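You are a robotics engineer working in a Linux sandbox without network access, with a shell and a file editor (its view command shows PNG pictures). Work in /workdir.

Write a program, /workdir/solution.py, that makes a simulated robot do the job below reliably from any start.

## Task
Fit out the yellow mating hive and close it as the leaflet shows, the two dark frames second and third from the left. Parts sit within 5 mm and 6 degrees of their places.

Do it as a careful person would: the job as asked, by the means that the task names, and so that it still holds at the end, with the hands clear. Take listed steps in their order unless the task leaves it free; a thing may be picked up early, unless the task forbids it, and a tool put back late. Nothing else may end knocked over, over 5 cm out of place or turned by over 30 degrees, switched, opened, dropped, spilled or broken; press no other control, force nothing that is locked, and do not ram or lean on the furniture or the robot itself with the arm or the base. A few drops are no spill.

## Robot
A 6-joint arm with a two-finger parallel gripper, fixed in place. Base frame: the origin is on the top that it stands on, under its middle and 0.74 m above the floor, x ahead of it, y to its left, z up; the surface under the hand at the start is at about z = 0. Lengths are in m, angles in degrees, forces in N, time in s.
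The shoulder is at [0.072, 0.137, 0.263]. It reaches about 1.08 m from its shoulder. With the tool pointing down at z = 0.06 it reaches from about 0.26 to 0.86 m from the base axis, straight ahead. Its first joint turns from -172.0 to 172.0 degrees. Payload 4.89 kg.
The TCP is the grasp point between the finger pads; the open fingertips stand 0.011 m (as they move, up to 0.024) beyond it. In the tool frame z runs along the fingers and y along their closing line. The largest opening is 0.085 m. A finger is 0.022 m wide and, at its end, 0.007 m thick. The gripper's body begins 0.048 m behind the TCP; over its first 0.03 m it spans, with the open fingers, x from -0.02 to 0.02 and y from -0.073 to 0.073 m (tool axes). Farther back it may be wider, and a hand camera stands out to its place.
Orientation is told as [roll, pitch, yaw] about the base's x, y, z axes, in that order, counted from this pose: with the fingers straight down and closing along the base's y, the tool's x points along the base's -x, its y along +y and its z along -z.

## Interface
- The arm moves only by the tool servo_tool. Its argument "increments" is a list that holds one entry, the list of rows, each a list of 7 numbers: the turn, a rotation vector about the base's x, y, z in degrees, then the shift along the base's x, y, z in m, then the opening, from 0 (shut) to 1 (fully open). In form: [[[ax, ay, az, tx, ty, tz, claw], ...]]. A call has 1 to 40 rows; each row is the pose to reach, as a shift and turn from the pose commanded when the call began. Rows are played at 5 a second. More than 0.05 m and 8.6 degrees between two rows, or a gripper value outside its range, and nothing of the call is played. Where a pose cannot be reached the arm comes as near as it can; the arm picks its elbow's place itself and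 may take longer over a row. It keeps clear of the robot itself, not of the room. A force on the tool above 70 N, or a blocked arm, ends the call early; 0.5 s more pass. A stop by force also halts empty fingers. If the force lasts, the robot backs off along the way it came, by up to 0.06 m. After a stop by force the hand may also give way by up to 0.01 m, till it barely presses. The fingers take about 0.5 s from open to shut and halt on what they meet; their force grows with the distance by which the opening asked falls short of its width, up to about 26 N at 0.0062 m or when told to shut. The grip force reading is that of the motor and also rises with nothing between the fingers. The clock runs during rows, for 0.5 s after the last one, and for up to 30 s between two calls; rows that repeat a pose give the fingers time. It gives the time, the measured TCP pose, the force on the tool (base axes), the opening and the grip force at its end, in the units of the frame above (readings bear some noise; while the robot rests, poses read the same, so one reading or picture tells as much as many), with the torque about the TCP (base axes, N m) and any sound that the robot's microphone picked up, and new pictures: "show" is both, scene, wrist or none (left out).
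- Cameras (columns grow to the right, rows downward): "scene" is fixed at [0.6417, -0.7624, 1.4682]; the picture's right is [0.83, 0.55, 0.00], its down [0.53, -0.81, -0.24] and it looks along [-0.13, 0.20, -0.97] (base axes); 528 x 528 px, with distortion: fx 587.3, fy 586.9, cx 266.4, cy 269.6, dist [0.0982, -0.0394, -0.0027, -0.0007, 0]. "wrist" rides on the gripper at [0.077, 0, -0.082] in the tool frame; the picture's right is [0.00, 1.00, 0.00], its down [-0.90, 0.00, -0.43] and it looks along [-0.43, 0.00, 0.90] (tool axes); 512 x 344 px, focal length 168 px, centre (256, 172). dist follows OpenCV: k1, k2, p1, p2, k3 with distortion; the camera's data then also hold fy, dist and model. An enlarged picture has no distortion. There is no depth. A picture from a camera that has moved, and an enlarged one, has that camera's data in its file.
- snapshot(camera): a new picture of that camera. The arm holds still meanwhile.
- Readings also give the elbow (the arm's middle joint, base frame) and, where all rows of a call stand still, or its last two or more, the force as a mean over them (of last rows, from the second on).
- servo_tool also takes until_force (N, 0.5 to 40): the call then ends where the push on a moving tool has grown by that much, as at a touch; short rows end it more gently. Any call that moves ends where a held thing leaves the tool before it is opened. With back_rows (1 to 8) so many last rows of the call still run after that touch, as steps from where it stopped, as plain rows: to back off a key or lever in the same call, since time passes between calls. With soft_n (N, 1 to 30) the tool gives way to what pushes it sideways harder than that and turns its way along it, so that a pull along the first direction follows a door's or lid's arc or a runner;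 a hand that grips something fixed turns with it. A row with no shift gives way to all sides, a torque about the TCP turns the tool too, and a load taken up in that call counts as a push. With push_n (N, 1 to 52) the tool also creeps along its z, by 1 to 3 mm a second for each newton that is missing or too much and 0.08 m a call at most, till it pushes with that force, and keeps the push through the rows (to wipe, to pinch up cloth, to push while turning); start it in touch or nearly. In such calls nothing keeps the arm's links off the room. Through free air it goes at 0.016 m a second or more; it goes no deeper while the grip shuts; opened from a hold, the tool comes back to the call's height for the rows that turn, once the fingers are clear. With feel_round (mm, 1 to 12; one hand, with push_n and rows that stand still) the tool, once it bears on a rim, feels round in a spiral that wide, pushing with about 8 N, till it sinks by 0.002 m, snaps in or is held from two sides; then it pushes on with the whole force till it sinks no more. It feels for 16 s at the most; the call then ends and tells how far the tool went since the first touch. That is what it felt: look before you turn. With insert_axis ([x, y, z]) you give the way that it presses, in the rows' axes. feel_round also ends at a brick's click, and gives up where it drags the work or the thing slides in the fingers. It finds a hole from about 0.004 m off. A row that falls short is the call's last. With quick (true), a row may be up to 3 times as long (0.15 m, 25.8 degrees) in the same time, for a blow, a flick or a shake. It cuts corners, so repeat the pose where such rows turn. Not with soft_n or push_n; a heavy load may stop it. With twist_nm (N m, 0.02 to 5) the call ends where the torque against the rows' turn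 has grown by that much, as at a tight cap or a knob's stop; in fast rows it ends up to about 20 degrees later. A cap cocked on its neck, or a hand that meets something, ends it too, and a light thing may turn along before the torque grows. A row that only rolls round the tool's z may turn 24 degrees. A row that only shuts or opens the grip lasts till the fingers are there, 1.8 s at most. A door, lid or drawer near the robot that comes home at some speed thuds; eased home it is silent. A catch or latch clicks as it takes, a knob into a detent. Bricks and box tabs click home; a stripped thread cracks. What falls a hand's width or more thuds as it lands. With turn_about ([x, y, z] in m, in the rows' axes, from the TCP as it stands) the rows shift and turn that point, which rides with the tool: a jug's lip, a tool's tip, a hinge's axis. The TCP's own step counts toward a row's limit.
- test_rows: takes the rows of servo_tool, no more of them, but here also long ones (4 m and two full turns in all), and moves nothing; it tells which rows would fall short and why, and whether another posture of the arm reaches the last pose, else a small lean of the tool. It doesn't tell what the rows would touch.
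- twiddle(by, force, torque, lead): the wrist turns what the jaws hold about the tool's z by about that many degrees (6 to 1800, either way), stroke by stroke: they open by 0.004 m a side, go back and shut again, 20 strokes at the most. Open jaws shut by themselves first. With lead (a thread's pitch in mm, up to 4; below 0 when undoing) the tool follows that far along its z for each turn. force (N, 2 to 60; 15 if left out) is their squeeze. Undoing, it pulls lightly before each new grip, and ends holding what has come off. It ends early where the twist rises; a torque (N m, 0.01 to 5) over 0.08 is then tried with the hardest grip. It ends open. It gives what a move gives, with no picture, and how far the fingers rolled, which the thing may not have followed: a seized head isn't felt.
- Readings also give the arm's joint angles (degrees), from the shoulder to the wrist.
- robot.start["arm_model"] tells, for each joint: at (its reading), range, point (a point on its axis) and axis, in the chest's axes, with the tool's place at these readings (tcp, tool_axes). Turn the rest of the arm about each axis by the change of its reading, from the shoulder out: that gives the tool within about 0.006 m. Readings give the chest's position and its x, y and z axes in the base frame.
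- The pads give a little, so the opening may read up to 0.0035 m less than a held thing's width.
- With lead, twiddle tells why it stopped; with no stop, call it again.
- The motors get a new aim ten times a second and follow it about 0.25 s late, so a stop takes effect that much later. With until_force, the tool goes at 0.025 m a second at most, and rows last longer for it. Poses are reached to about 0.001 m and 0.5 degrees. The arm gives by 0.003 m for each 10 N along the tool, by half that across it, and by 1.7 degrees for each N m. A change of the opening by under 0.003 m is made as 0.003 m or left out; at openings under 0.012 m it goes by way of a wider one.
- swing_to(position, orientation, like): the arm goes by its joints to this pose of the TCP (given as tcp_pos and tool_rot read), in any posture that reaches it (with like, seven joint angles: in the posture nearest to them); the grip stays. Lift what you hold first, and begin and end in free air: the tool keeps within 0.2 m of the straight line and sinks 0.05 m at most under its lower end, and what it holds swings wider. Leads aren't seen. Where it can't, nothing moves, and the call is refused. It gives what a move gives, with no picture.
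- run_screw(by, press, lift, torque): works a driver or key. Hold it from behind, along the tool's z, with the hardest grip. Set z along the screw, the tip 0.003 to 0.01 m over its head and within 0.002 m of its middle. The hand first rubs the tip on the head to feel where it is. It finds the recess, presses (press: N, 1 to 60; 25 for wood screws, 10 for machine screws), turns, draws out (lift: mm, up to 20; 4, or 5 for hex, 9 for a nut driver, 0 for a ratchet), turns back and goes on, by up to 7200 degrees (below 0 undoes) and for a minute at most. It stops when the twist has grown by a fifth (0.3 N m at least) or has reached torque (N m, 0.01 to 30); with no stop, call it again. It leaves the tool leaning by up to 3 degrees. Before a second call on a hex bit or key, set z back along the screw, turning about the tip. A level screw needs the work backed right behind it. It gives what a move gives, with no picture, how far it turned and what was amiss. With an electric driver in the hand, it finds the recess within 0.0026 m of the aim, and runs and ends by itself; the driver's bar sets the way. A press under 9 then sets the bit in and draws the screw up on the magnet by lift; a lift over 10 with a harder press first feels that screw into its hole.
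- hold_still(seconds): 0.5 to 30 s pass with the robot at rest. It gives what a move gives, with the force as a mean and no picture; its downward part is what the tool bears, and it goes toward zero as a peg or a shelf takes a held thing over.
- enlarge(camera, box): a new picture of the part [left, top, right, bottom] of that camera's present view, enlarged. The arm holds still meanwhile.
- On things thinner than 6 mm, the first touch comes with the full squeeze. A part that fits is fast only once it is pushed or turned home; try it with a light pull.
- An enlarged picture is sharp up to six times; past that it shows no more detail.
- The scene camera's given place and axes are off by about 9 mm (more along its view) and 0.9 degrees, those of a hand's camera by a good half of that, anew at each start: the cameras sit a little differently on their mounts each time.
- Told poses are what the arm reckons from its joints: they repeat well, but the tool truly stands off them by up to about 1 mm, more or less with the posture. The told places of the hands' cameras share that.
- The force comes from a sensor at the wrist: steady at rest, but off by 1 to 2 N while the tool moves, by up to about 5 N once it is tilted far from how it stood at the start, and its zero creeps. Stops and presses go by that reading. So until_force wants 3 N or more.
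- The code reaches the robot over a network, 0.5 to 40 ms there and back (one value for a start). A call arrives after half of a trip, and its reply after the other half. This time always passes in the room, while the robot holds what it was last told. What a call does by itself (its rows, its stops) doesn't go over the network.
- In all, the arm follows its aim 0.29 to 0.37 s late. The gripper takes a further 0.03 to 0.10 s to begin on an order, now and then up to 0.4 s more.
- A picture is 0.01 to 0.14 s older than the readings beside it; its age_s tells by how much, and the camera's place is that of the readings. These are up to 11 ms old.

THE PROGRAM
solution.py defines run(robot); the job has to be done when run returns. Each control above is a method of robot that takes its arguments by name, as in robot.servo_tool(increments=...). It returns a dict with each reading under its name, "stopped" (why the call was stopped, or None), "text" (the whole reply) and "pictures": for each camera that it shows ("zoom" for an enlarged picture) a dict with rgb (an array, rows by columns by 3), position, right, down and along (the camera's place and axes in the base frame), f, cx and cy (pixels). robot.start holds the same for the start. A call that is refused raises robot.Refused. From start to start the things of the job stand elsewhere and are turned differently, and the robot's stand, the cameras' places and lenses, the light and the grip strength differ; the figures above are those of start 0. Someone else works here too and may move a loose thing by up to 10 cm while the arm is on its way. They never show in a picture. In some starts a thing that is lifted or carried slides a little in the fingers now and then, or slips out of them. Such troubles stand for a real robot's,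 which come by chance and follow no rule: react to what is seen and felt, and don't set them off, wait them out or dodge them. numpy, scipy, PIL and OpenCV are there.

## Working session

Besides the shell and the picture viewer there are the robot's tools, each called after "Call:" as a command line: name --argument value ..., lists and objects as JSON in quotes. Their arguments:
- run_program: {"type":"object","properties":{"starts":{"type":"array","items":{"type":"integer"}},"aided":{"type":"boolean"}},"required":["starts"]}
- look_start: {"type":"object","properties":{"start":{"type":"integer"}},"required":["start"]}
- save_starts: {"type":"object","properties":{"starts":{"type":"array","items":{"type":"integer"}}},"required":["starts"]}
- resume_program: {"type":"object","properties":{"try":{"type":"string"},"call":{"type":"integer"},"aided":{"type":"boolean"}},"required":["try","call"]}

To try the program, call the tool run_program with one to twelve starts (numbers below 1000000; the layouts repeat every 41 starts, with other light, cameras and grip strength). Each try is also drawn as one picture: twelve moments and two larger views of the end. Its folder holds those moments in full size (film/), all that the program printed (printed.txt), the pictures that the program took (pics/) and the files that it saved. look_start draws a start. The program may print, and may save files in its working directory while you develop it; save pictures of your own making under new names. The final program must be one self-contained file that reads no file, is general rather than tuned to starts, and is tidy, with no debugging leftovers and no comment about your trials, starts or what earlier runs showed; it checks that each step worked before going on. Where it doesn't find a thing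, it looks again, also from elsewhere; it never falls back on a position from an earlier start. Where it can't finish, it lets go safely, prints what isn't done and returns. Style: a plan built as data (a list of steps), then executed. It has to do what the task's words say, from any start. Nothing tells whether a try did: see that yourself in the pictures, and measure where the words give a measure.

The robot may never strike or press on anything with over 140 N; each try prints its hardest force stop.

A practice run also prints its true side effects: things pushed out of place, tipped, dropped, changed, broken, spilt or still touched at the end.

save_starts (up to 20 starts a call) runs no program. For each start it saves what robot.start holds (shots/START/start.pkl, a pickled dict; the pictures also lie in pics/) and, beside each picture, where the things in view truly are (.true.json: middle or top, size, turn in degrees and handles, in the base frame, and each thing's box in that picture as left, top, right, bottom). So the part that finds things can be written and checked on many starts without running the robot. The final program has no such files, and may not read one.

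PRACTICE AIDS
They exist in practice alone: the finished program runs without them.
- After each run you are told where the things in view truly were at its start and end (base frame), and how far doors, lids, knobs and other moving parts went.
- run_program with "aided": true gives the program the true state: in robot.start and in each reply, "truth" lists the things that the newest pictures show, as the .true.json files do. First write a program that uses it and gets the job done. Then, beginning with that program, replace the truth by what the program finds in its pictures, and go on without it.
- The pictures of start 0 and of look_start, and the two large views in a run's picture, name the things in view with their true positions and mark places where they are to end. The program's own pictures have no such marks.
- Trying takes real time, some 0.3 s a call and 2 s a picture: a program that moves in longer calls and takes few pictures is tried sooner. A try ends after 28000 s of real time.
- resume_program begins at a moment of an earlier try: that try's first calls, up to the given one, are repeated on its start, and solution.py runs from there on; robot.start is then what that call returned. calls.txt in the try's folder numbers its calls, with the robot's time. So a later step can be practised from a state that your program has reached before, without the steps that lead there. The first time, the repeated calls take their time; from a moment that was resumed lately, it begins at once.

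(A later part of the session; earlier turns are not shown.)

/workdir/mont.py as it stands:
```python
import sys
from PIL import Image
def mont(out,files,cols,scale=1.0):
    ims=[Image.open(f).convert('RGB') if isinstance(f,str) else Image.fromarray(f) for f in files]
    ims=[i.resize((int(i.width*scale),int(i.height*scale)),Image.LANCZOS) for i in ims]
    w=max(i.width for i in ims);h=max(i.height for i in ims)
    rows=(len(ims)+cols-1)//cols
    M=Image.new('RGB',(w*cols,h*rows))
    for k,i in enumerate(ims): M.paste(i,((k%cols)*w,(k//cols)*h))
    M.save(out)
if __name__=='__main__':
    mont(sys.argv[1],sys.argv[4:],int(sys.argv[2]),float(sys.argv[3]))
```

Call:
run_program --starts '[8,1,18,13,15,24,7]' --aided true

```text
start 8: the program ran to its end; ended at 44 s after 31 calls; force stops 0; side effects: none; picture: runs/005_start8/film.png
truly, at the start (base frame, m): mating hive body middle [0.478, -0.341, 0.059], turned 0.0 degrees; pale wax frame middle [0.033, -0.33, 0.06], turned 0.0 degrees; dark comb frame middle [0.213, -0.33, 0.06], turned 0.0 degrees; dark comb frame middle [0.078, -0.33, 0.06], turned 0.0 degrees; pale wax frame middle [0.168, -0.33, 0.06], turned 0.0 degrees; pale wax frame middle [0.258, -0.33, 0.06], turned 0.0 degrees; bee candy block middle [0.753, -0.422, 0.053], turned -172.0 degrees; bee candy block middle [0.754, -0.301, 0.053], turned 34.0 degrees; entrance slide middle [0.796, -0.379, 0.024], turned -9.0 degrees; hive feeder middle [0.67, -0.369, 0.056], turned 161.0 degrees; queen excluder middle [0.123, -0.33, 0.057], turned 0.0 degrees; crown board middle [0.775, -0.518, 0.019], turned 0.0 degrees; queen cage middle [0.81, -0.3, 0.039], turned 0.0 degrees; feed hole cork middle [0.974, -0.343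, 0.011], turned -54.0 degrees; hive roof middle [0.239, -0.511, 0.039], turned 1.0 degrees; mating hive leaflet middle [0.414, 0.042, 0.133], turned 1.0 degrees
truly, at the end (base frame, m): mating hive body middle [0.478, -0.341, 0.059], turned 0.0 degrees; pale wax frame middle [0.033, -0.33, 0.06], turned 0.0 degrees; dark comb frame middle [0.213, -0.33, 0.06], turned 0.0 degrees; dark comb frame middle [0.078, -0.33, 0.06], turned 0.0 degrees; pale wax frame middle [0.168, -0.33, 0.06], turned 0.0 degrees; pale wax frame middle [0.258, -0.33, 0.06], turned 0.0 degrees; bee candy block middle [0.753, -0.422, 0.053], turned -172.0 degrees; bee candy block middle [0.754, -0.301, 0.053], turned 34.0 degrees; entrance slide middle [0.796, -0.379, 0.024], turned -9.0 degrees; hive feeder middle [0.67, -0.369, 0.056], turned 161.0 degrees; queen excluder middle [0.123, -0.33, 0.057], turned 0.0 degrees; crown board middle [0.775, -0.518, 0.019], turned 0.0 degrees; queen cage middle [0.81, -0.3, 0.039], turned 0.0 degrees; feed hole cork middle [0.974, -0.343, 0.011], turned -54.0 degrees; hive roof middle [0.239, -0.511, 0.039], turned 1.0 degrees; mating hive leaflet middle [0.477, 0.012, 0.133], turned 3.0 degrees
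start [-4.0, 9.5, 0.0, 93.4, 102.9, 90.0, -4.0] [([0.414, 0.042, 0.133], 1.0, 0)]
-20 [-36.0, -1.3] ['the upper arm leant on something, up to 4 N']
-26 [-41.9, -1.4] ['the upper arm leant on something, up to 4 N']
end [([0.477, 0.012, 0.133], 3.0, 0)]
end [([0.477, 0.012, 0.133], 3.0, 0)]

start 1: the program ran to its end; ended at 35 s after 37 calls; force stops 0; side effects: none; picture: runs/005_start1/film.png
truly, at the start (base frame, m): mating hive body middle [0.592, -0.002, 0.059], turned -82.0 degrees; pale wax frame middle [0.251, -0.289, 0.06], turned 47.0 degrees; dark comb frame middle [0.374, -0.158, 0.06], turned 47.0 degrees; dark comb frame middle [0.282, -0.256, 0.06], turned 47.0 degrees; pale wax frame middle [0.343, -0.191, 0.06], turned 47.0 degrees; pale wax frame middle [0.405, -0.126, 0.06], turned 47.0 degrees; bee candy block middle [0.814, 0.178, 0.053], turned 145.0 degrees; bee candy block middle [0.784, 0.087, 0.053], turned -168.0 degrees; entrance slide middle [0.864, 0.203, 0.017], turned -115.0 degrees; hive feeder middle [0.734, 0.164, 0.056], turned 47.0 degrees; queen excluder middle [0.313, -0.224, 0.057], turned 47.0 degrees; crown board middle [0.943, 0.118, 0.019], turned 47.0 degrees; queen cage middle [0.803, 0.33, 0.037], turned 139.0 degrees; feed hole cork middle [0.661, 0.255, 0.011], turned -138.0 degrees; hive roof middle [0.413, -0.393, 0.039], turned -142.0 degrees; mating hive leaflet middle [0.295, 0.257, 0.133], turned 49.0 degrees
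truly, at the end (base frame, m): mating hive body middle [0.592, -0.002, 0.059], turned -82.0 degrees; pale wax frame middle [0.251, -0.289, 0.06], turned 47.0 degrees; dark comb frame middle [0.374, -0.158, 0.06], turned 47.0 degrees; dark comb frame middle [0.282, -0.256, 0.06], turned 47.0 degrees; pale wax frame middle [0.343, -0.191, 0.06], turned 47.0 degrees; pale wax frame middle [0.405, -0.126, 0.06], turned 47.0 degrees; bee candy block middle [0.814, 0.178, 0.053], turned 145.0 degrees; bee candy block middle [0.784, 0.087, 0.053], turned -168.0 degrees; entrance slide middle [0.864, 0.203, 0.017], turned -115.0 degrees; hive feeder middle [0.734, 0.164, 0.056], turned 47.0 degrees; queen excluder middle [0.313, -0.224, 0.057], turned 47.0 degrees; crown board middle [0.943, 0.118, 0.019], turned 47.0 degrees; queen cage middle [0.803, 0.33, 0.037], turned 139.0 degrees; feed hole cork middle [0.661, 0.255, 0.011], turned -138.0 degrees; hive roof middle [0.413, -0.393, 0.039], turned -142.0 degrees; mating hive leaflet middle [0.315, 0.251, 0.133], turned 53.0 degrees
, -0.8, 0.5]
torque: [0.12, -0.04, -0.02]
grip_width: 0.0853
grasp_force: 0.0
joint angles: [2.2, 21.3, 0.0, 63.9, 265.2, -94.5, -175.4]
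elbow: [0.2139, 0.0131, 0.659]
out of reach, approached as far as the arm can: row 2 (row 2: joint 6 at its end (1 is at the shoulder); short by 0.005 m and 2.0 degrees)
joints allow a turn about the tool's z of: [350.0, 0.0]
chest position: [-0.0001, -0.0001, 0.2629]
chest axes: [[1.0, 0.0, 0.0], [0.0, 1.0, 0.0], [0.0, 0.0, 1.0]]
28 [2.2, 21.3] ['out of reach, approached as far as the arm can']
off [ 1.30812137e-02 -7.79964517e-02  1.00000000e-04] time: 33.2
tcp_pos: [0.4876, 0.2016, 0.4501]
tool_rot: [-3.1, 0.0, 5.8]
ft_force: [-0.2, -0.3, 0.3]
torque: [0.05, -0.05, -0.01]
grip_width: 0.0853
grasp_force: 0.1
joint angles: [10.4, 23.3, 0.0, 61.1, 264.2, -93.1, -175.4]
elbow: [0.224, 0.037, 0.6531]
out of reach, approached as far as the arm can: row 5 (row 5: joint 6 at its end (1 is at the shoulder); short by 0.005 m and 2.0 degrees)
joints allow a turn about the tool's z of: [350.0, 0.0]
chest position: [-0.0001, -0.0001, 0.2629]
chest axes: [[1.0, 0.0001, 0.0], [-0.0001, 1.0, 0.0], [0.0, 0.0, 1.0]]
34 [10.4, 23.3] ['out of reach, approached as far as the arm can']
off [-0.06200388  0.27812409  0.0003    ] time: 34.1
tcp_pos: [0.4904, 0.1913, 0.4503]
tool_rot: [-3.0, 0.0, 4.6]
ft_force: [-0.1, 0.1, -0.1]
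torque: [-0.03, -0.01, -0.03]
grip_width: 0.0853
grasp_force: 0.1
joint angles: [9.1, 23.0, 0.0, 61.5, 264.3, -93.0, -175.5]
elbow: [0.2232, 0.0331, 0.6539]
out of reach, approached as far as the arm can: row 1 (row 1: joint 6 at its end (1 is at the shoulder); short by 0.027 m and 1.0 degrees)
joints allow a turn about the tool's z of: [350.0, 0.0]
chest position: [-0.0001, -0.0001, 0.2629]
chest axes: [[1.0, 0.0, 0.0], [0.0, 1.0, 0.0], [0.0, 0.0, 1.0]]
off [-0.06190388  0.27812409  0.0003    ] time: 34.9
tcp_pos: [0.4905, 0.1913, 0.4503]
tool_rot: [-3.1, 0.0, 4.6]
ft_force: [-0.2, 0.1, 0.2]
torque: [-0.02, -0.02, -0.02]
grip_width: 0.0853
grasp_force: 0.0
joint angles: [9.1, 23.0, 0.0, 61.5, 264.3, -93.0, -175.5]
elbow: [0.2232, 0.0331, 0.6539]
out of reach, approached as far as the arm can: row 1 (row 1: joint 6 at its end (1 is at the shoulder); short by 0.024 m and 8.0 degrees)
joints allow a turn about the tool's z of: [350.0, 0.0]
chest position: [-0.0001, -0.0001, 0.2629]
chest axes: [[1.0, 0.0, 0.0], [0.0, 1.0, 0.0], [0.0, 0.0, 1.0]]
end [([0.315, 0.251, 0.133], 53.0, 0)]
end [([0.315, 0.251, 0.133], 53.0, 0)]

start 18: the program ran to its end; ended at 57 s after 37 calls; force stops 0; side effects: none; picture: runs/005_start18/film.png
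truly, at the start (base frame, m): mating hive body middle [0.605, -0.1, 0.059], turned -85.0 degrees; pale wax frame middle [0.206, -0.329, 0.06], turned 44.0 degrees; dark comb frame middle [0.336, -0.204, 0.06], turned 44.0 degrees; dark comb frame middle [0.239, -0.298, 0.06], turned 44.0 degrees; pale wax frame middle [0.304, -0.235, 0.06], turned 44.0 degrees; pale wax frame middle [0.369, -0.173, 0.06], turned 44.0 degrees; bee candy block middle [0.771, 0.107, 0.053], turned -135.0 degrees; bee candy block middle [0.735, 0.192, 0.053], turned 94.0 degrees; entrance slide middle [0.786, 0.294, 0.014], turned 57.0 degrees; hive feeder middle [0.696, 0.093, 0.056], turned -119.0 degrees; queen excluder middle [0.271, -0.267, 0.057], turned 44.0 degrees; crown board middle [0.879, 0.076, 0.019], turned 45.0 degrees; queen cage middle [0.813, 0.231, 0.037], turned 160.0 degrees; feed hole cork middle [0.603, 0.249, 0.011], turned -3.0 degrees; hive roof middle [0.382, -0.403, 0.039], turned 53.0 degrees; mating hive leaflet middle [0.271, 0.237, 0.133], turned 56.0 degrees
truly, at the end (base frame, m): mating hive body middle [0.605, -0.1, 0.059], turned -85.0 degrees; pale wax frame middle [0.206, -0.329, 0.06], turned 44.0 degrees; dark comb frame middle [0.336, -0.204, 0.06], turned 44.0 degrees; dark comb frame middle [0.239, -0.298, 0.06], turned 44.0 degrees; pale wax frame middle [0.304, -0.235, 0.06], turned 44.0 degrees; pale wax frame middle [0.369, -0.173, 0.06], turned 44.0 degrees; bee candy block middle [0.771, 0.107, 0.053], turned -135.0 degrees; bee candy block middle [0.735, 0.192, 0.053], turned 94.0 degrees; entrance slide middle [0.786, 0.294, 0.014], turned 57.0 degrees; hive feeder middle [0.696, 0.093, 0.056], turned -119.0 degrees; queen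 excluder middle [0.271, -0.267, 0.057], turned 44.0 degrees; crown board middle [0.879, 0.076, 0.019], turned 45.0 degrees; queen cage middle [0.813, 0.231, 0.037], turned 160.0 degrees; feed hole cork middle [0.603, 0.249, 0.011], turned -3.0 degrees; hive roof middle [0.382, -0.403, 0.039], turned 53.0 degrees
start [31.2, 9.5, 0.0, 99.4, 108.8, 90.0, 31.2] [([0.271, 0.237, 0.133], 56.0, 0)]
end []
end []

start 13: the program ran to its end; ended at 48 s after 32 calls; force stops 0; side effects: none; picture: runs/005_start13/film.png
truly, at the start (base frame, m): mating hive body middle [0.691, -0.029, 0.059], turned 137.0 degrees; pale wax frame middle [0.278, -0.258, 0.06], turned 46.0 degrees; dark comb frame middle [0.402, -0.128, 0.06], turned 46.0 degrees; dark comb frame middle [0.309, -0.226, 0.06], turned 46.0 degrees; pale wax frame middle [0.371, -0.161, 0.06], turned 46.0 degrees; pale wax frame middle [0.433, -0.096, 0.06], turned 46.0 degrees; bee candy block middle [0.767, 0.273, 0.053], turned 45.0 degrees; bee candy block middle [0.714, 0.263, 0.053], turned 35.0 degrees; entrance slide middle [0.86, 0.283, 0.014], turned -45.0 degrees; hive feeder middle [0.787, 0.166, 0.056], turned -144.0 degrees; queen excluder middle [0.34, -0.193, 0.057], turned 46.0 degrees; crown board middle [0.998, 0.199, 0.019], turned 35.0 degrees; queen cage middle [0.831, 0.231, 0.037], turned 88.0 degrees; feed hole cork middle [0.882, 0.405, 0.019], turned 90.0 degrees; hive roof middle [0.547, -0.247, 0.039], turned 55.0 degrees; frame board middle [0.42, -0.239, 0.049], turned 46.0 degrees
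truly, at the end (base frame, m): mating hive body middle [0.691, -0.029, 0.059], turned 137.0 degrees; pale wax frame middle [0.278, -0.258, 0.06], turned 46.0 degrees; dark comb frame middle [0.402, -0.128, 0.06], turned 46.0 degrees; dark comb frame middle [0.309, -0.226, 0.06], turned 46.0 degrees; pale wax frame middle [0.371, -0.161, 0.06], turned 46.0 degrees; pale wax frame middle [0.433, -0.096, 0.06], turned 46.0 degrees; bee candy block middle [0.767, 0.273, 0.053], turned 45.0 degrees; bee candy block middle [0.714, 0.263, 0.053], turned 35.0 degrees; entrance slide middle [0.86, 0.283, 0.014], turned -45.0 degrees; hive feeder middle [0.787, 0.166, 0.056], turned -144.0 degrees; queen excluder middle [0.34, -0.193, 0.057], turned 46.0 degrees; crown board middle [0.998, 0.199, 0.019], turned 35.0 degrees; queen cage middle [0.831, 0.231, 0.037], turned 88.0 degrees; feed hole cork middle [0.882, 0.405, 0.019], turned 90.0 degrees; hive roof middle [0.547, -0.247, 0.039], turned 55.0 degrees
start [-45.7, 4.6, 0.0, 94.9, 99.5, 90.0, -45.7] []
end []
end []

start 15: the program ran to its end; ended at 47 s after 31 calls; force stops 0; side effects: none; picture: runs/005_start15/film.png
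truly, at the start (base frame, m): mating hive body middle [0.646, 0.009, 0.059], turned -116.0 degrees; pale wax frame middle [0.264, -0.229, 0.06], turned 47.0 degrees; dark comb frame middle [0.386, -0.097, 0.06], turned 47.0 degrees; dark comb frame middle [0.295, -0.196, 0.06], turned 47.0 degrees; pale wax frame middle [0.356, -0.13, 0.06], turned 47.0 degrees; pale wax frame middle [0.417, -0.063, 0.06], turned 47.0 degrees; bee candy block middle [0.817, 0.218, 0.053], turned -97.0 degrees; bee candy block middle [0.8, 0.316, 0.053], turned 46.0 degrees; entrance slide middle [0.794, 0.415, 0.009], turned -148.0 degrees; hive feeder middle [0.728, 0.205, 0.056], turned 24.0 degrees; queen excluder middle [0.325, -0.163, 0.057], turned 47.0 degrees; crown board middle [0.914, 0.182, 0.019], turned 45.0 degrees; queen cage middle [0.655, 0.281, 0.037], turned -55.0 degrees; feed hole cork middle [0.649, 0.386, 0.011], turned 67.0 degrees; hive roof middle [0.469, -0.265, 0.039], turned 47.0 degrees; frame board middle [0.406, -0.208, 0.049], turned 47.0 degrees
truly, at the end (base frame, m): mating hive body middle [0.646, 0.009, 0.059], turned -116.0 degrees; pale wax frame middle [0.264, -0.229, 0.06], turned 47.0 degrees; dark comb frame middle [0.386, -0.097, 0.06], turned 47.0 degrees; dark comb frame middle [0.295, -0.196, 0.06], turned 47.0 degrees; pale wax frame middle [0.356, -0.13, 0.06], turned 47.0 degrees; pale wax frame middle [0.417, -0.063, 0.06], turned 47.0 degrees; bee candy block middle [0.817, 0.218, 0.053], turned -97.0 degrees; bee candy block middle [0.8, 0.316, 0.053], turned 46.0 degrees; entrance slide middle [0.794, 0.415, 0.009], turned -148.0 degrees; hive feeder middle [0.728, 0.205, 0.056], turned 24.0 degrees; queen excluder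 middle [0.325, -0.163, 0.057], turned 47.0 degrees; crown board middle [0.914, 0.182, 0.019], turned 45.0 degrees; queen cage middle [0.655, 0.281, 0.037], turned -55.0 degrees; feed hole cork middle [0.649, 0.386, 0.011], turned 67.0 degrees; hive roof middle [0.469, -0.265, 0.039], turned 47.0 degrees
start [-43.3, 1.2, 0.0, 112.2, 113.5, 90.0, -43.3] []
end []
end []

start 24: the program ran to its end; ended at 46 s after 31 calls; force stops 0; side effects: none; picture: runs/005_start24/film.png
truly, at the start (base frame, m): mating hive body middle [0.612, 0.039, 0.059], turned 145.0 degrees; pale wax frame middle [0.261, -0.217, 0.06], turned 47.0 degrees; dark comb frame middle [0.383, -0.085, 0.06], turned 47.0 degrees; dark comb frame middle [0.292, -0.184, 0.06], turned 47.0 degrees; pale wax frame middle [0.353, -0.118, 0.06], turned 47.0 degrees; pale wax frame middle [0.413, -0.052, 0.06], turned 47.0 degrees; bee candy block middle [0.829, 0.321, 0.053], turned -39.0 degrees; bee candy block middle [0.706, 0.313, 0.053], turned -159.0 degrees; entrance slide middle [0.855, 0.281, 0.032], turned 39.0 degrees; hive feeder middle [0.689, 0.24, 0.056], turned 39.0 degrees; queen excluder middle [0.322, -0.151, 0.057], turned 47.0 degrees; crown board middle [0.917, 0.184, 0.019], turned -156.0 degrees; queen cage middle [0.78, 0.399, 0.037], turned -156.0 degrees; feed hole cork middle [0.832, 0.404, 0.019], turned -47.0 degrees; hive roof middle [0.444, -0.266, 0.039], turned 46.0 degrees
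truly, at the end (base frame, m): mating hive body middle [0.612, 0.039, 0.059], turned 145.0 degrees; pale wax frame middle [0.261, -0.217, 0.06], turned 47.0 degrees; dark comb frame middle [0.383, -0.085, 0.06], turned 47.0 degrees; dark comb frame middle [0.292, -0.184, 0.06], turned 47.0 degrees; pale wax frame middle [0.353, -0.118, 0.06], turned 47.0 degrees; pale wax frame middle [0.413, -0.052, 0.06], turned 47.0 degrees; bee candy block middle [0.829, 0.321, 0.053], turned -39.0 degrees; bee candy block middle [0.706, 0.313, 0.053], turned -159.0 degrees; entrance slide middle [0.855, 0.281, 0.032], turned 39.0 degrees; hive feeder middle [0.689, 0.24, 0.056], turned 39.0 degrees; queen excluder middle [0.322, -0.151, 0.057], turned 47.0 degrees; crown board middle [0.917, 0.184, 0.019], turned -156.0 degrees; queen cage middle [0.78, 0.399, 0.037], turned -156.0 degrees; feed hole cork middle [0.832, 0.404, 0.019], turned -47.0 degrees; hive roof middle [0.444, -0.266, 0.039], turned 46.0 degrees
start [-8.5, 2.7, 0.0, 101.3, 104.0, 90.0, -8.5] []
end []
end []

start 7: the program ran to its end; ended at 51 s after 34 calls; force stops 0; side effects: none; picture: runs/005_start7/film.png
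truly, at the start (base frame, m): mating hive body middle [0.558, 0.092, 0.059], turned 45.0 degrees; pale wax frame middle [0.255, -0.224, 0.06], turned 43.0 degrees; dark comb frame middle [0.386, -0.101, 0.06], turned 43.0 degrees; dark comb frame middle [0.288, -0.193, 0.06], turned 43.0 degrees; pale wax frame middle [0.354, -0.132, 0.06], turned 43.0 degrees; pale wax frame middle [0.419, -0.07, 0.06], turned 43.0 degrees; bee candy block middle [0.643, 0.264, 0.053], turned -122.0 degrees; bee candy block middle [0.832, 0.339, 0.053], turned -66.0 degrees; entrance slide middle [0.78, 0.274, 0.014], turned 64.0 degrees; hive feeder middle [0.728, 0.185, 0.056], turned 60.0 degrees; queen excluder middle [0.321, -0.162, 0.057], turned 43.0 degrees; crown board middle [0.914, 0.182, 0.019], turned 45.0 degrees; queen cage middle [0.844, 0.24, 0.037], turned 169.0 degrees; feed hole cork middle [0.672, 0.336, 0.011], turned 103.0 degrees; hive roof middle [0.522, -0.207, 0.039], turned 44.0 degrees; mating hive leaflet middle [0.308, 0.349, 0.133], turned 53.0 degrees
truly, at the end (base frame, m): mating hive body middle [0.558, 0.092, 0.059], turned 45.0 degrees; pale wax frame middle [0.255, -0.224, 0.06], turned 43.0 degrees; dark comb frame middle [0.386, -0.101, 0.06], turned 43.0 degrees; dark comb frame middle [0.288, -0.193, 0.06], turned 43.0 degrees; pale wax frame middle [0.354, -0.132, 0.06], turned 43.0 degrees; pale wax frame middle [0.419, -0.07, 0.06], turned 43.0 degrees; bee candy block middle [0.643, 0.264, 0.053], turned -122.0 degrees; bee candy block middle [0.832, 0.339, 0.053], turned -66.0 degrees; entrance slide middle [0.78, 0.274, 0.014], turned 64.0 degrees; hive feeder middle [0.728, 0.185, 0.056], turned 60.0 degrees; queen excluder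 middle [0.321, -0.162, 0.057], turned 43.0 degrees; crown board middle [0.914, 0.182, 0.019], turned 45.0 degrees; queen cage middle [0.844, 0.24, 0.037], turned 169.0 degrees; feed hole cork middle [0.672, 0.336, 0.011], turned 103.0 degrees; hive roof middle [0.522, -0.207, 0.039], turned 44.0 degrees
start [9.8, -2.0, 0.0, 106.4, 104.4, 90.0, 9.7] [([0.308, 0.349, 0.133], 53.0, 0)]
end []
end []
```

```bash
cd /workdir; python3 - <<'E'
from PIL import Image
from mont import mont
import glob,numpy as np
ims=[]
for s in [18,1,13,15]:
    fs=sorted(glob.glob(f'runs/005_start{s}/film/*'))
    for k in [0,3,6,11]: ims.append(np.array(Image.open(fs[k]).convert('RGB').crop((120,0,520,300))))
mont('tmp/a.png',ims,4,1)
E
grep -h leant runs/005_start1/printed.txt | head
```

```text
(no output)
```

View /workdir/tmp/a.png

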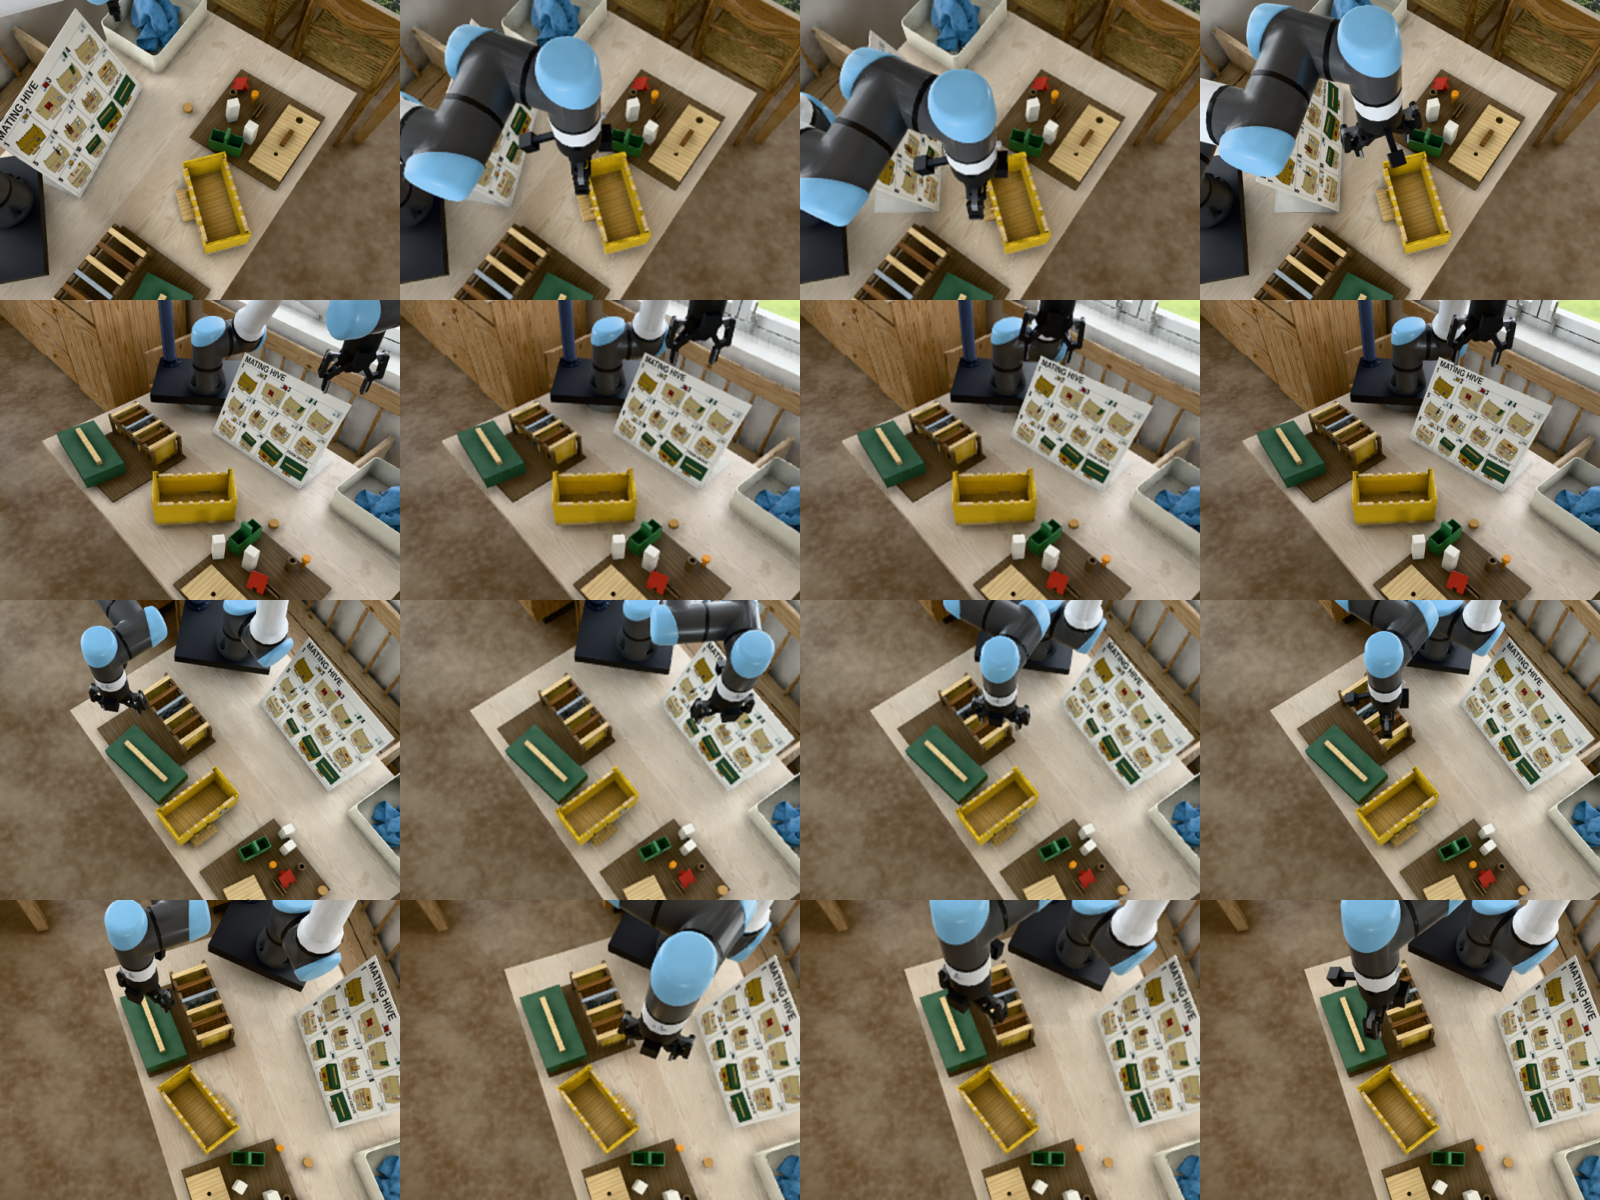

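```bash
cd /workdir; python3 - <<'E'
from mont import mont
import pickle
L=pickle.load(open('runs/004_start8/log.pkl','rb'))
mont('tmp/a.png',[L[i]['pic']['rgb'] for i in [2,3,5,7,9,23]],3,1.15)
E
```

```text
(no output)
```

View /workdir/tmp/a.png

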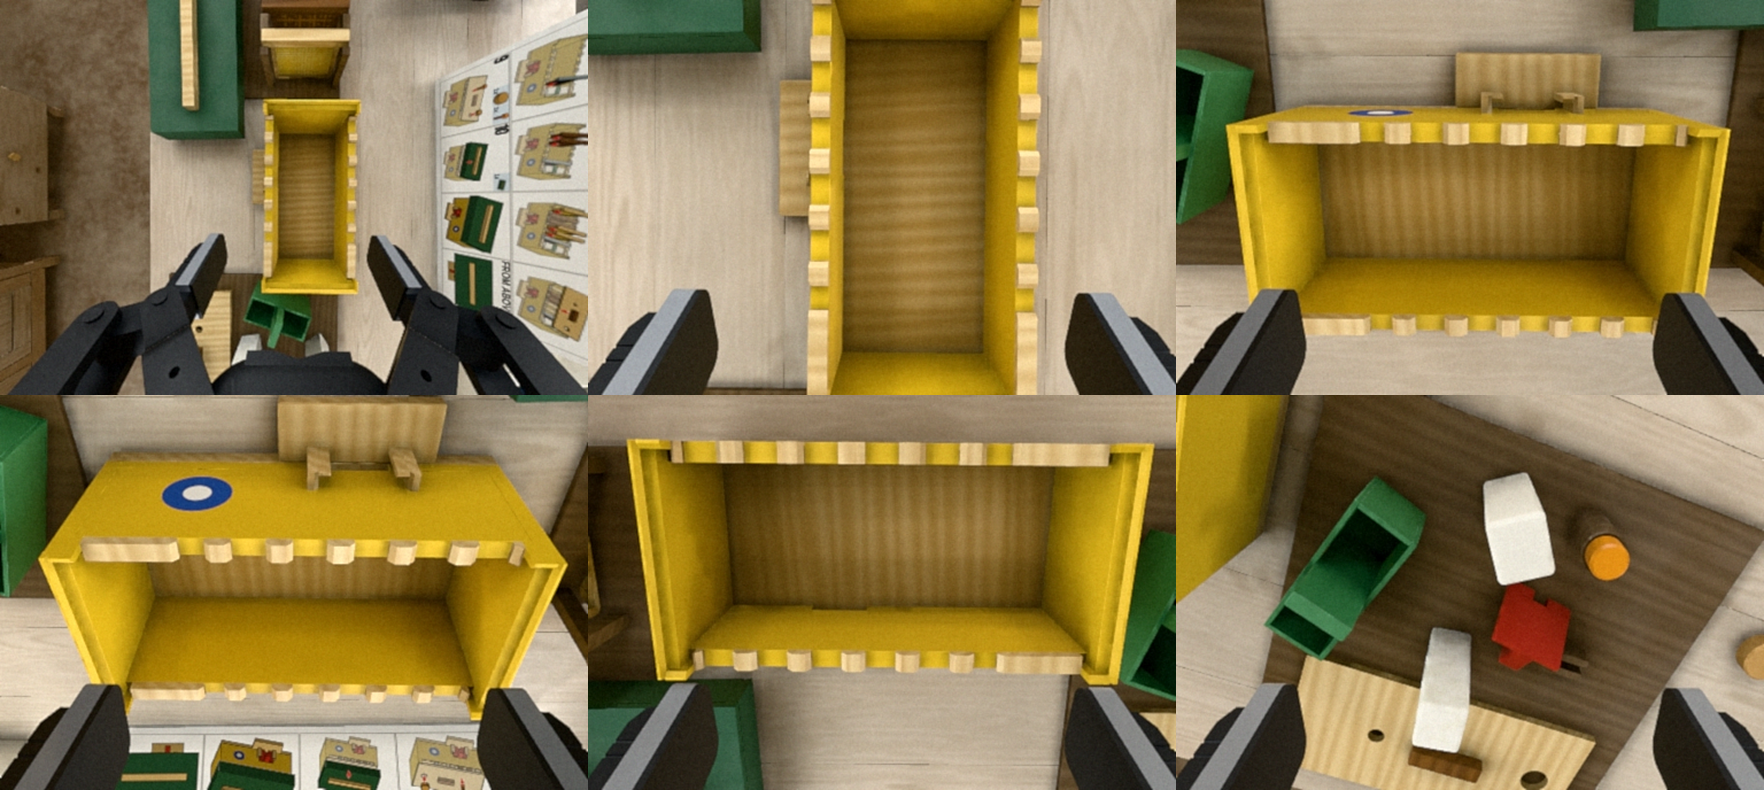

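```bash
cd /workdir; cat > exp/base.py <<'E'
import numpy as np, pickle
from scipy.spatial.transform import Rotation as Rot
R0=np.diag([-1.,1,-1])
def rpy2R(r): return Rot.from_euler('xyz',r,degrees=True).as_matrix()@R0
def R2rpy(R): return Rot.from_matrix(R@R0).as_euler('xyz',degrees=True)
def Rz(a): return Rot.from_euler('z',a,degrees=True).as_matrix()
BASE=np.array([0.06,0,0.263]); A2,A3,D4,D5,TL=0.425,0.392,0.134,0.1,0.242
def fk(q):
    j1,j2,j3,j4,j5,j6=q; ph=j2+j3-j4
    R=Rz(j1)@Rot.from_euler('YXZ',[ph,90-j5,-j6],degrees=True).as_matrix()@R0
    a,b,c=np.radians([j2,j2+j3,ph])
    w=np.array([A2*np.sin(a)+A3*np.sin(b)+D5*np.cos(c),D4,A2*np.cos(a)+A3*np.cos(b)-D5*np.sin(c)])
    return BASE+Rz(j1)@w+TL*R[:,2],R
def ik(p,R):
    w=np.array(p)-TL*R[:,2]-BASE; r=np.hypot(*w[:2])
    j1=np.degrees(np.arctan2(w[1],w[0])-np.arcsin(D4/r))
    ph,al,g=Rot.from_matrix(Rz(-j1)@R@R0).as_euler('YXZ',degrees=True)
    x=np.sqrt(r*r-D4*D4)-D5*np.cos(np.radians(ph)); z=w[2]+D5*np.sin(np.radians(ph))
    c=(x*x+z*z-A2*A2-A3*A3)/(2*A2*A3)
    if abs(c)>0.995: return None
    j3=np.arccos(c); j2=np.arctan2(x,z)-np.arctan2(A3*np.sin(j3),A2+A3*c)
    j2,j3=np.degrees([j2,j3])
    if abs(g)>172: return None
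    return np.array([j1,j2,j3,j2+j3-ph,90-al,-g])
class Arm:
    def __init__(s,robot):
        s.r=robot; s.last=robot.start; s.log=[]; s.claw=1.0; s.truth={}
        s.sync()
    def sync(s):
        s.p=np.array(s.last['tcp_pos'],float); s.R=rpy2R(s.last['tool_rot'])
    def play(s,poses,claw=None,hold=2,**k):
        if claw is None: claw=s.claw
        s.claw=claw
        poses=list(poses)+[poses[-1]]*hold
        while poses:
            rows=[]
            for p,R in poses[:40]:
                w=Rot.from_matrix(R@s.R.T).as_rotvec(degrees=True)
                if np.linalg.norm(w)>150: break
                rows.append([float(x) for x in [*w,*(p-s.p),claw]])
            s.last=s.r.servo_tool(increments=[rows],**k)
            s.p,s.R=poses[len(rows)-1]; poses=poses[len(rows):]
            m=[x for x in s.last if 'leant' in x or 'reach' in x]
            if m: print(m)
            if s.last['stopped']: print('STOP',s.last['stopped']); s.sync(); return s.last
        e=np.array(s.last['tcp_pos'])-s.p
        if np.linalg.norm(e)>0.003: print('off',e); s.sync()
        return s.last
    def move(s,p,R=None,claw=None,step=0.04,ang=8,hold=2,**k):
        if R is None: R=s.R
        p=np.array(p,float); d=p-s.p; w=Rot.from_matrix(R@s.R.T).as_rotvec()
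        n=int(max(np.linalg.norm(d)/step,np.degrees(np.linalg.norm(w))/ang))+1
        return s.play([(s.p+d*i/n,Rot.from_rotvec(w*i/n).as_matrix()@s.R) for i in range(1,n+1)],claw,hold,**k)
    def go(s,p,R):
        q0,q1=ik(s.p,s.R),ik(p,R)
        if q1 is None: print('no ik',p,R2rpy(R)); return False
        n=1
        while True:
            P=[fk(q0+(q1-q0)*i/n) for i in range(n+1)]
            if all(np.linalg.norm(a[0]-b[0])<0.045 and Rot.from_matrix(a[1]@b[1].T).magnitude()<np.radians(7.5) for a,b in zip(P,P[1:])): break
            n+=1
        s.play(P[1:]); return True
    def look(s,target,yaw,tilt,dist):
        """camera looks along azimuth yaw, tilt from the vertical"""
        R=rpy2R([0,25.5-tilt,yaw])
        cam=np.array(target)-R@np.array([-0.43,0,0.903])*dist
        p=cam-R@np.array([0.077,0,-0.082])
        low=min((p+R@np.array(c))[2] for c in [[0,0,0.02],[0.1,0,-0.08],[0.04,0,-0.05]])
        if low<0.13: print('too low',yaw,tilt); return False
        if ik(p,R) is None: print('no ik',yaw,tilt); return False
        if np.abs(ik(p,R)-ik(s.p,s.R)).max()>30 and s.p[2]<0.25:
            s.move([*s.p[:2],0.25],hold=0)
        return s.go(p,R)
    def pic(s,tag,zoom=1,at=None):
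        if zoom==1: r=s.r.snapshot(camera='wrist'); p=r['pictures']['wrist']
        else:
            u,v=(256,172) if at is None else at
            w,h=256/zoom,172/zoom
            r=s.r.enlarge(camera='wrist',box=[int(u-w),int(v-h),int(u+w),int(v+h)]); p=r['pictures']['zoom']
        s.log.append(dict(tag=tag,pic=p,tcp=s.last['tcp_pos'],rot=s.last['tool_rot'],q=s.last['joint angles'],truth=r.get('truth'),width=s.last['grip_width']))
        return p
    def spic(s,tag,pt,half):
        c=s.r.start['pictures']['scene']; d=np.array(pt)-c['position']
        u=c['cx']+c['f']*(d@c['right'])/(d@c['along']); v=c['cy']+c['f']*(d@c['down'])/(d@c['along']); h=max(44,half*c['f']/(d@c['along']))
        r=s.r.enlarge(camera='scene',box=[int(max(0,u-h)),int(max(0,v-h)),int(min(527,u+h)),int(min(527,v+h))]); p=r['pictures']['zoom']
        s.log.append(dict(tag='scene '+tag,pic=p,tcp=s.last['tcp_pos'],rot=s.last['tool_rot'],q=s.last['joint angles'],truth=r.get('truth'),width=s.last['grip_width']))
    def save(s): pickle.dump(s.log,open('log.pkl','wb'))
E
cat > exp/e3.py <<'E'
def run(robot):
    A=Arm(robot)
    print(fk([A.last['joint angles'][i] for i in (0,1,3,4,5,6)])[0],A.p)
    T={}
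    for t in robot.start['truth']: T.setdefault(t['name'],t)
    A.move(A.p+[0,0,0.1])
    A.go(np.array([0.6,0.1,0.4]),rpy2R([0,0,0]))
    H=T['mating hive body']; hy=H['yaw']; wrap=lambda a:(a+180)%360-180
    h=np.array([*H['centre'][:2],0.08])
    for yaw,t in sorted([(wrap(hy+a),t) for a,t in [(0,0),(0,35),(90,5),(90,40),(180,30),(-90,0),(-90,35),(45,30)]]):
        if A.look(h,yaw,t,0.3): A.pic('hive',2.3)
    g=np.array([*H['centre'][:2],0.03])+Rz(hy)@[-0.025,-0.045,0]
    for yaw,t in sorted([(wrap(hy+a),t) for a,t in [(90,10),(90,45),(40,35),(140,35),(0,15)]]):
        if A.look(g,yaw,t,0.27): A.pic('gate',6)
    for loc,a in [([0.11,-0.02,0.11],0),([-0.11,-0.02,0.11],180),([0.11,0.06,0.11],90),([-0.11,0.06,0.11],90),([0.10,-0.04,0.11],90),([-0.10,-0.04,0.11],90)]:
        if A.look(np.array([*H['centre'][:2],0])+Rz(hy)@loc,wrap(hy+a),40,0.2): A.pic('corner',5)
    for n,z,d in [('hive feeder',3.5,0.26),('entrance slide',6,0.26),('queen cage',6,0.26),('feed hole cork',6,0.26),('bee candy block',5,0.27),('crown board',2.2,0.28)]:
        for yaw,t in [(-100,20),(-30,45),(20,25),(70,45),(130,20)]:
            if A.look(T[n]['centre'],yaw,t,d): A.pic(n,z)
    A.move([*A.p[:2],0.3]) if ik([*A.p[:2],0.3],A.R) is not None else 0
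    A.go(np.array([0.6,0.1,0.35]),rpy2R([0,0,0]))
    for n,z,d in [('hive roof',2.2,0.3),('queen excluder',2.2,0.3)]:
        for yaw,t in [(-135,30),(-45,5),(-45,40),(45,30)]:
            if A.look(T[n]['centre'],yaw,t,d): A.pic(n,z)
    A.save()
E
cat exp/base.py exp/e3.py > solution.py
```

```text
(no output)
```

Call:
run_program --starts '[16]' --aided true

```text
start 16: the program ran to its end; ended at 252 s after 156 calls; force stops 0; side effects: none; picture: runs/006_start16/film.png
truly, at the start (base frame, m): mating hive body middle [0.529, 0.099, 0.059], turned -136.0 degrees; pale wax frame middle [0.247, -0.214, 0.06], turned 46.0 degrees; dark comb frame middle [0.371, -0.084, 0.06], turned 46.0 degrees; dark comb frame middle [0.278, -0.181, 0.06], turned 46.0 degrees; pale wax frame middle [0.34, -0.116, 0.06], turned 46.0 degrees; pale wax frame middle [0.402, -0.051, 0.06], turned 46.0 degrees; bee candy block middle [0.847, 0.337, 0.053], turned -166.0 degrees; bee candy block middle [0.792, 0.174, 0.053], turned -132.0 degrees; entrance slide middle [0.818, 0.221, 0.014], turned -40.0 degrees; hive feeder middle [0.69, 0.267, 0.056], turned 39.0 degrees; queen excluder middle [0.309, -0.149, 0.057], turned 46.0 degrees; crown board middle [0.923, 0.177, 0.019], turned 46.0 degrees; queen cage middle [0.79, 0.354, 0.039], turned 46.0 degrees; feed hole cork middle [0.765, 0.432, 0.011], turned 136.0 degrees; hive roof middle [0.451, -0.253, 0.039], turned 46.0 degrees; mating hive leaflet middle [0.297, 0.359, 0.133], turned 42.0 degrees
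truly, at the end (base frame, m): mating hive body middle [0.529, 0.099, 0.059], turned -136.0 degrees; pale wax frame middle [0.247, -0.214, 0.06], turned 46.0 degrees; dark comb frame middle [0.371, -0.084, 0.06], turned 46.0 degrees; dark comb frame middle [0.278, -0.181, 0.06], turned 46.0 degrees; pale wax frame middle [0.34, -0.116, 0.06], turned 46.0 degrees; pale wax frame middle [0.402, -0.051, 0.06], turned 46.0 degrees; bee candy block middle [0.847, 0.337, 0.053], turned -166.0 degrees; bee candy block middle [0.792, 0.174, 0.053], turned -132.0 degrees; entrance slide middle [0.818, 0.221, 0.014], turned -40.0 degrees; hive feeder middle [0.69, 0.267, 0.056], turned 39.0 degrees; queen excluder middle [0.309, -0.149, 0.057], turned 46.0 degrees; crown board middle [0.923, 0.177, 0.019], turned 46.0 degrees; queen cage middle [0.79, 0.354, 0.039], turned 46.0 degrees; feed hole cork middle [0.765, 0.432, 0.011], turned 136.0 degrees; hive roof middle [0.451, -0.253, 0.039], turned 46.0 degrees; frame board middle [0.389, -0.195, 0.049], turned 46.0 degrees
[0.41482573 0.22442125 0.27702179] [0.4144 0.2246 0.277 ]
too low -30 45
too low 70 45
too low -30 45
too low 70 45
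['out of reach, approached as far as the arm can']
off [ 0.00164223 -0.00214223  0.03533667]
```

```bash
cd /workdir; cat > dev.py <<'E'
import numpy as np, pickle, cv2, sys
from scipy.spatial.transform import Rotation as Rot
from scipy.optimize import least_squares
sys.path.insert(0,'/workdir/exp')
from base import *
def camR(p): 
    M=np.column_stack([p['right'],p['down'],p['along']]); u,s,v=np.linalg.svd(M); return u@v
def corr(p,x):
    R=camR(p); return np.array(p['position'])+R@x[:3], R@Rot.from_rotvec(x[3:6]).as_matrix()
def proj(p,x,P):
    c,R=corr(p,x); d=(np.atleast_2d(P)-c)@R
    return np.column_stack([p['cx']+p['f']*d[:,0]/d[:,2],p['cy']+p['f']*d[:,1]/d[:,2]])
def rays(p,x,uv):
    c,R=corr(p,x); uv=np.atleast_2d(uv)
    d=np.column_stack([(uv[:,0]-p['cx'])/p['f'],(uv[:,1]-p['cy'])/p['f'],np.ones(len(uv))])@R.T
    return c,d/np.linalg.norm(d,axis=1)[:,None]
def calib(pics):
    sift=cv2.SIFT_create(1500,contrastThreshold=0.015)
    F=[sift.detectAndCompute(cv2.cvtColor(p['rgb'],cv2.COLOR_RGB2GRAY),None) for p in pics]
    bf=cv2.BFMatcher(); M=[]
    def gap(i,j,a,b,x):
        c1,d1=rays(pics[i],x,a); c2,d2=rays(pics[j],x,b); n=np.cross(d1,d2); nn=np.linalg.norm(n,axis=1)
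        t=np.einsum('ij,ij->i',np.cross(c2-c1,d2),n)/nn**2
        return (n@(c2-c1))/nn, c1+d1*t[:,None], t
    for i in range(len(pics)):
        for j in range(i):
            if F[i][1] is None or F[j][1] is None or len(F[j][0])<3: continue
            if np.linalg.norm(pics[i]['position']-pics[j]['position'])<0.03: continue
            m=[a for a,b in bf.knnMatch(F[i][1],F[j][1],k=2) if a.distance<0.7*b.distance]
            if len(m)<6: continue
            a=np.array([F[i][0][k.queryIdx].pt for k in m]); b=np.array([F[j][0][k.trainIdx].pt for k in m])
            g,P,t=gap(i,j,a,b,np.zeros(6)); ok=(abs(g)<0.02)&(P[:,2]>-0.03)&(P[:,2]<0.15)&(t>0.1)
            if ok.sum()>=6: M.append((i,j,a[ok],b[ok]))
    x=np.zeros(6)
    for fs in [0.003,0.001,0.0004]:
        r=least_squares(lambda x:np.concatenate([gap(*m,x)[0] for m in M]),x,loss='cauchy',f_scale=fs,x_scale=[1,1,1,3,3,3]); x=r.x
    g=r.fun; print(len(M),len(g),'median gap mm',np.median(abs(g))*1e3,x[:3]*1e3,np.degrees(x[3:]))
    Z=np.concatenate([gap(*m,x)[1][:,2] for m in M]); print('table z',np.median(Z[abs(Z)<0.004]),np.median(Z[abs(Z-0.008)<0.003]))
    return x
E
python3 - <<'E'
from dev import *
L=pickle.load(open('runs/006_start16/log.pkl','rb'))
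print([(i,l['tag'][:8]) for i,l in enumerate(L)])
print([(l['pic']['f'],l['pic']['cx'],l['pic']['cy']) for l in L[:1]+L[9:10]])
x=calib([l['pic'] for l in L]); np.save('tmp/x16.npy',x)
from mont import mont
mont('tmp/a.png',[l['pic']['rgb'] for l in L[8:19]],3,1)
E
```

```text
[(0, 'hive'), (1, 'hive'), (2, 'hive'), (3, 'hive'), (4, 'hive'), (5, 'hive'), (6, 'hive'), (7, 'hive'), (8, 'gate'), (9, 'gate'), (10, 'gate'), (11, 'gate'), (12, 'gate'), (13, 'corner'), (14, 'corner'), (15, 'corner'), (16, 'corner'), (17, 'corner'), (18, 'corner'), (19, 'hive fee'), (20, 'hive fee'), (21, 'hive fee'), (22, 'hive fee'), (23, 'hive fee'), (24, 'entrance'), (25, 'entrance'), (26, 'entrance'), (27, 'queen ca'), (28, 'queen ca'), (29, 'queen ca'), (30, 'queen ca'), (31, 'queen ca'), (32, 'feed hol'), (33, 'feed hol'), (34, 'feed hol'), (35, 'bee cand'), (36, 'bee cand'), (37, 'bee cand'), (38, 'bee cand'), (39, 'bee cand'), (40, 'crown bo'), (41, 'crown bo'), (42, 'crown bo'), (43, 'crown bo'), (44, 'crown bo'), (45, 'hive roo'), (46, 'hive roo'), (47, 'hive roo'), (48, 'hive roo'), (49, 'queen ex'), (50, 'queen ex'), (51, 'queen ex'), (52, 'queen ex')]
[(386.1, 257.1, 173.1), (1013.0, 259.0, 175.0)]
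90 1060 median gap mm 1.411603840048318 [ 2.40677936  2.51690529 -0.61167177] [-0.14776303  0.10949794  0.12300625]
table z 0.0002288031117383127 0.008465084477671664
```

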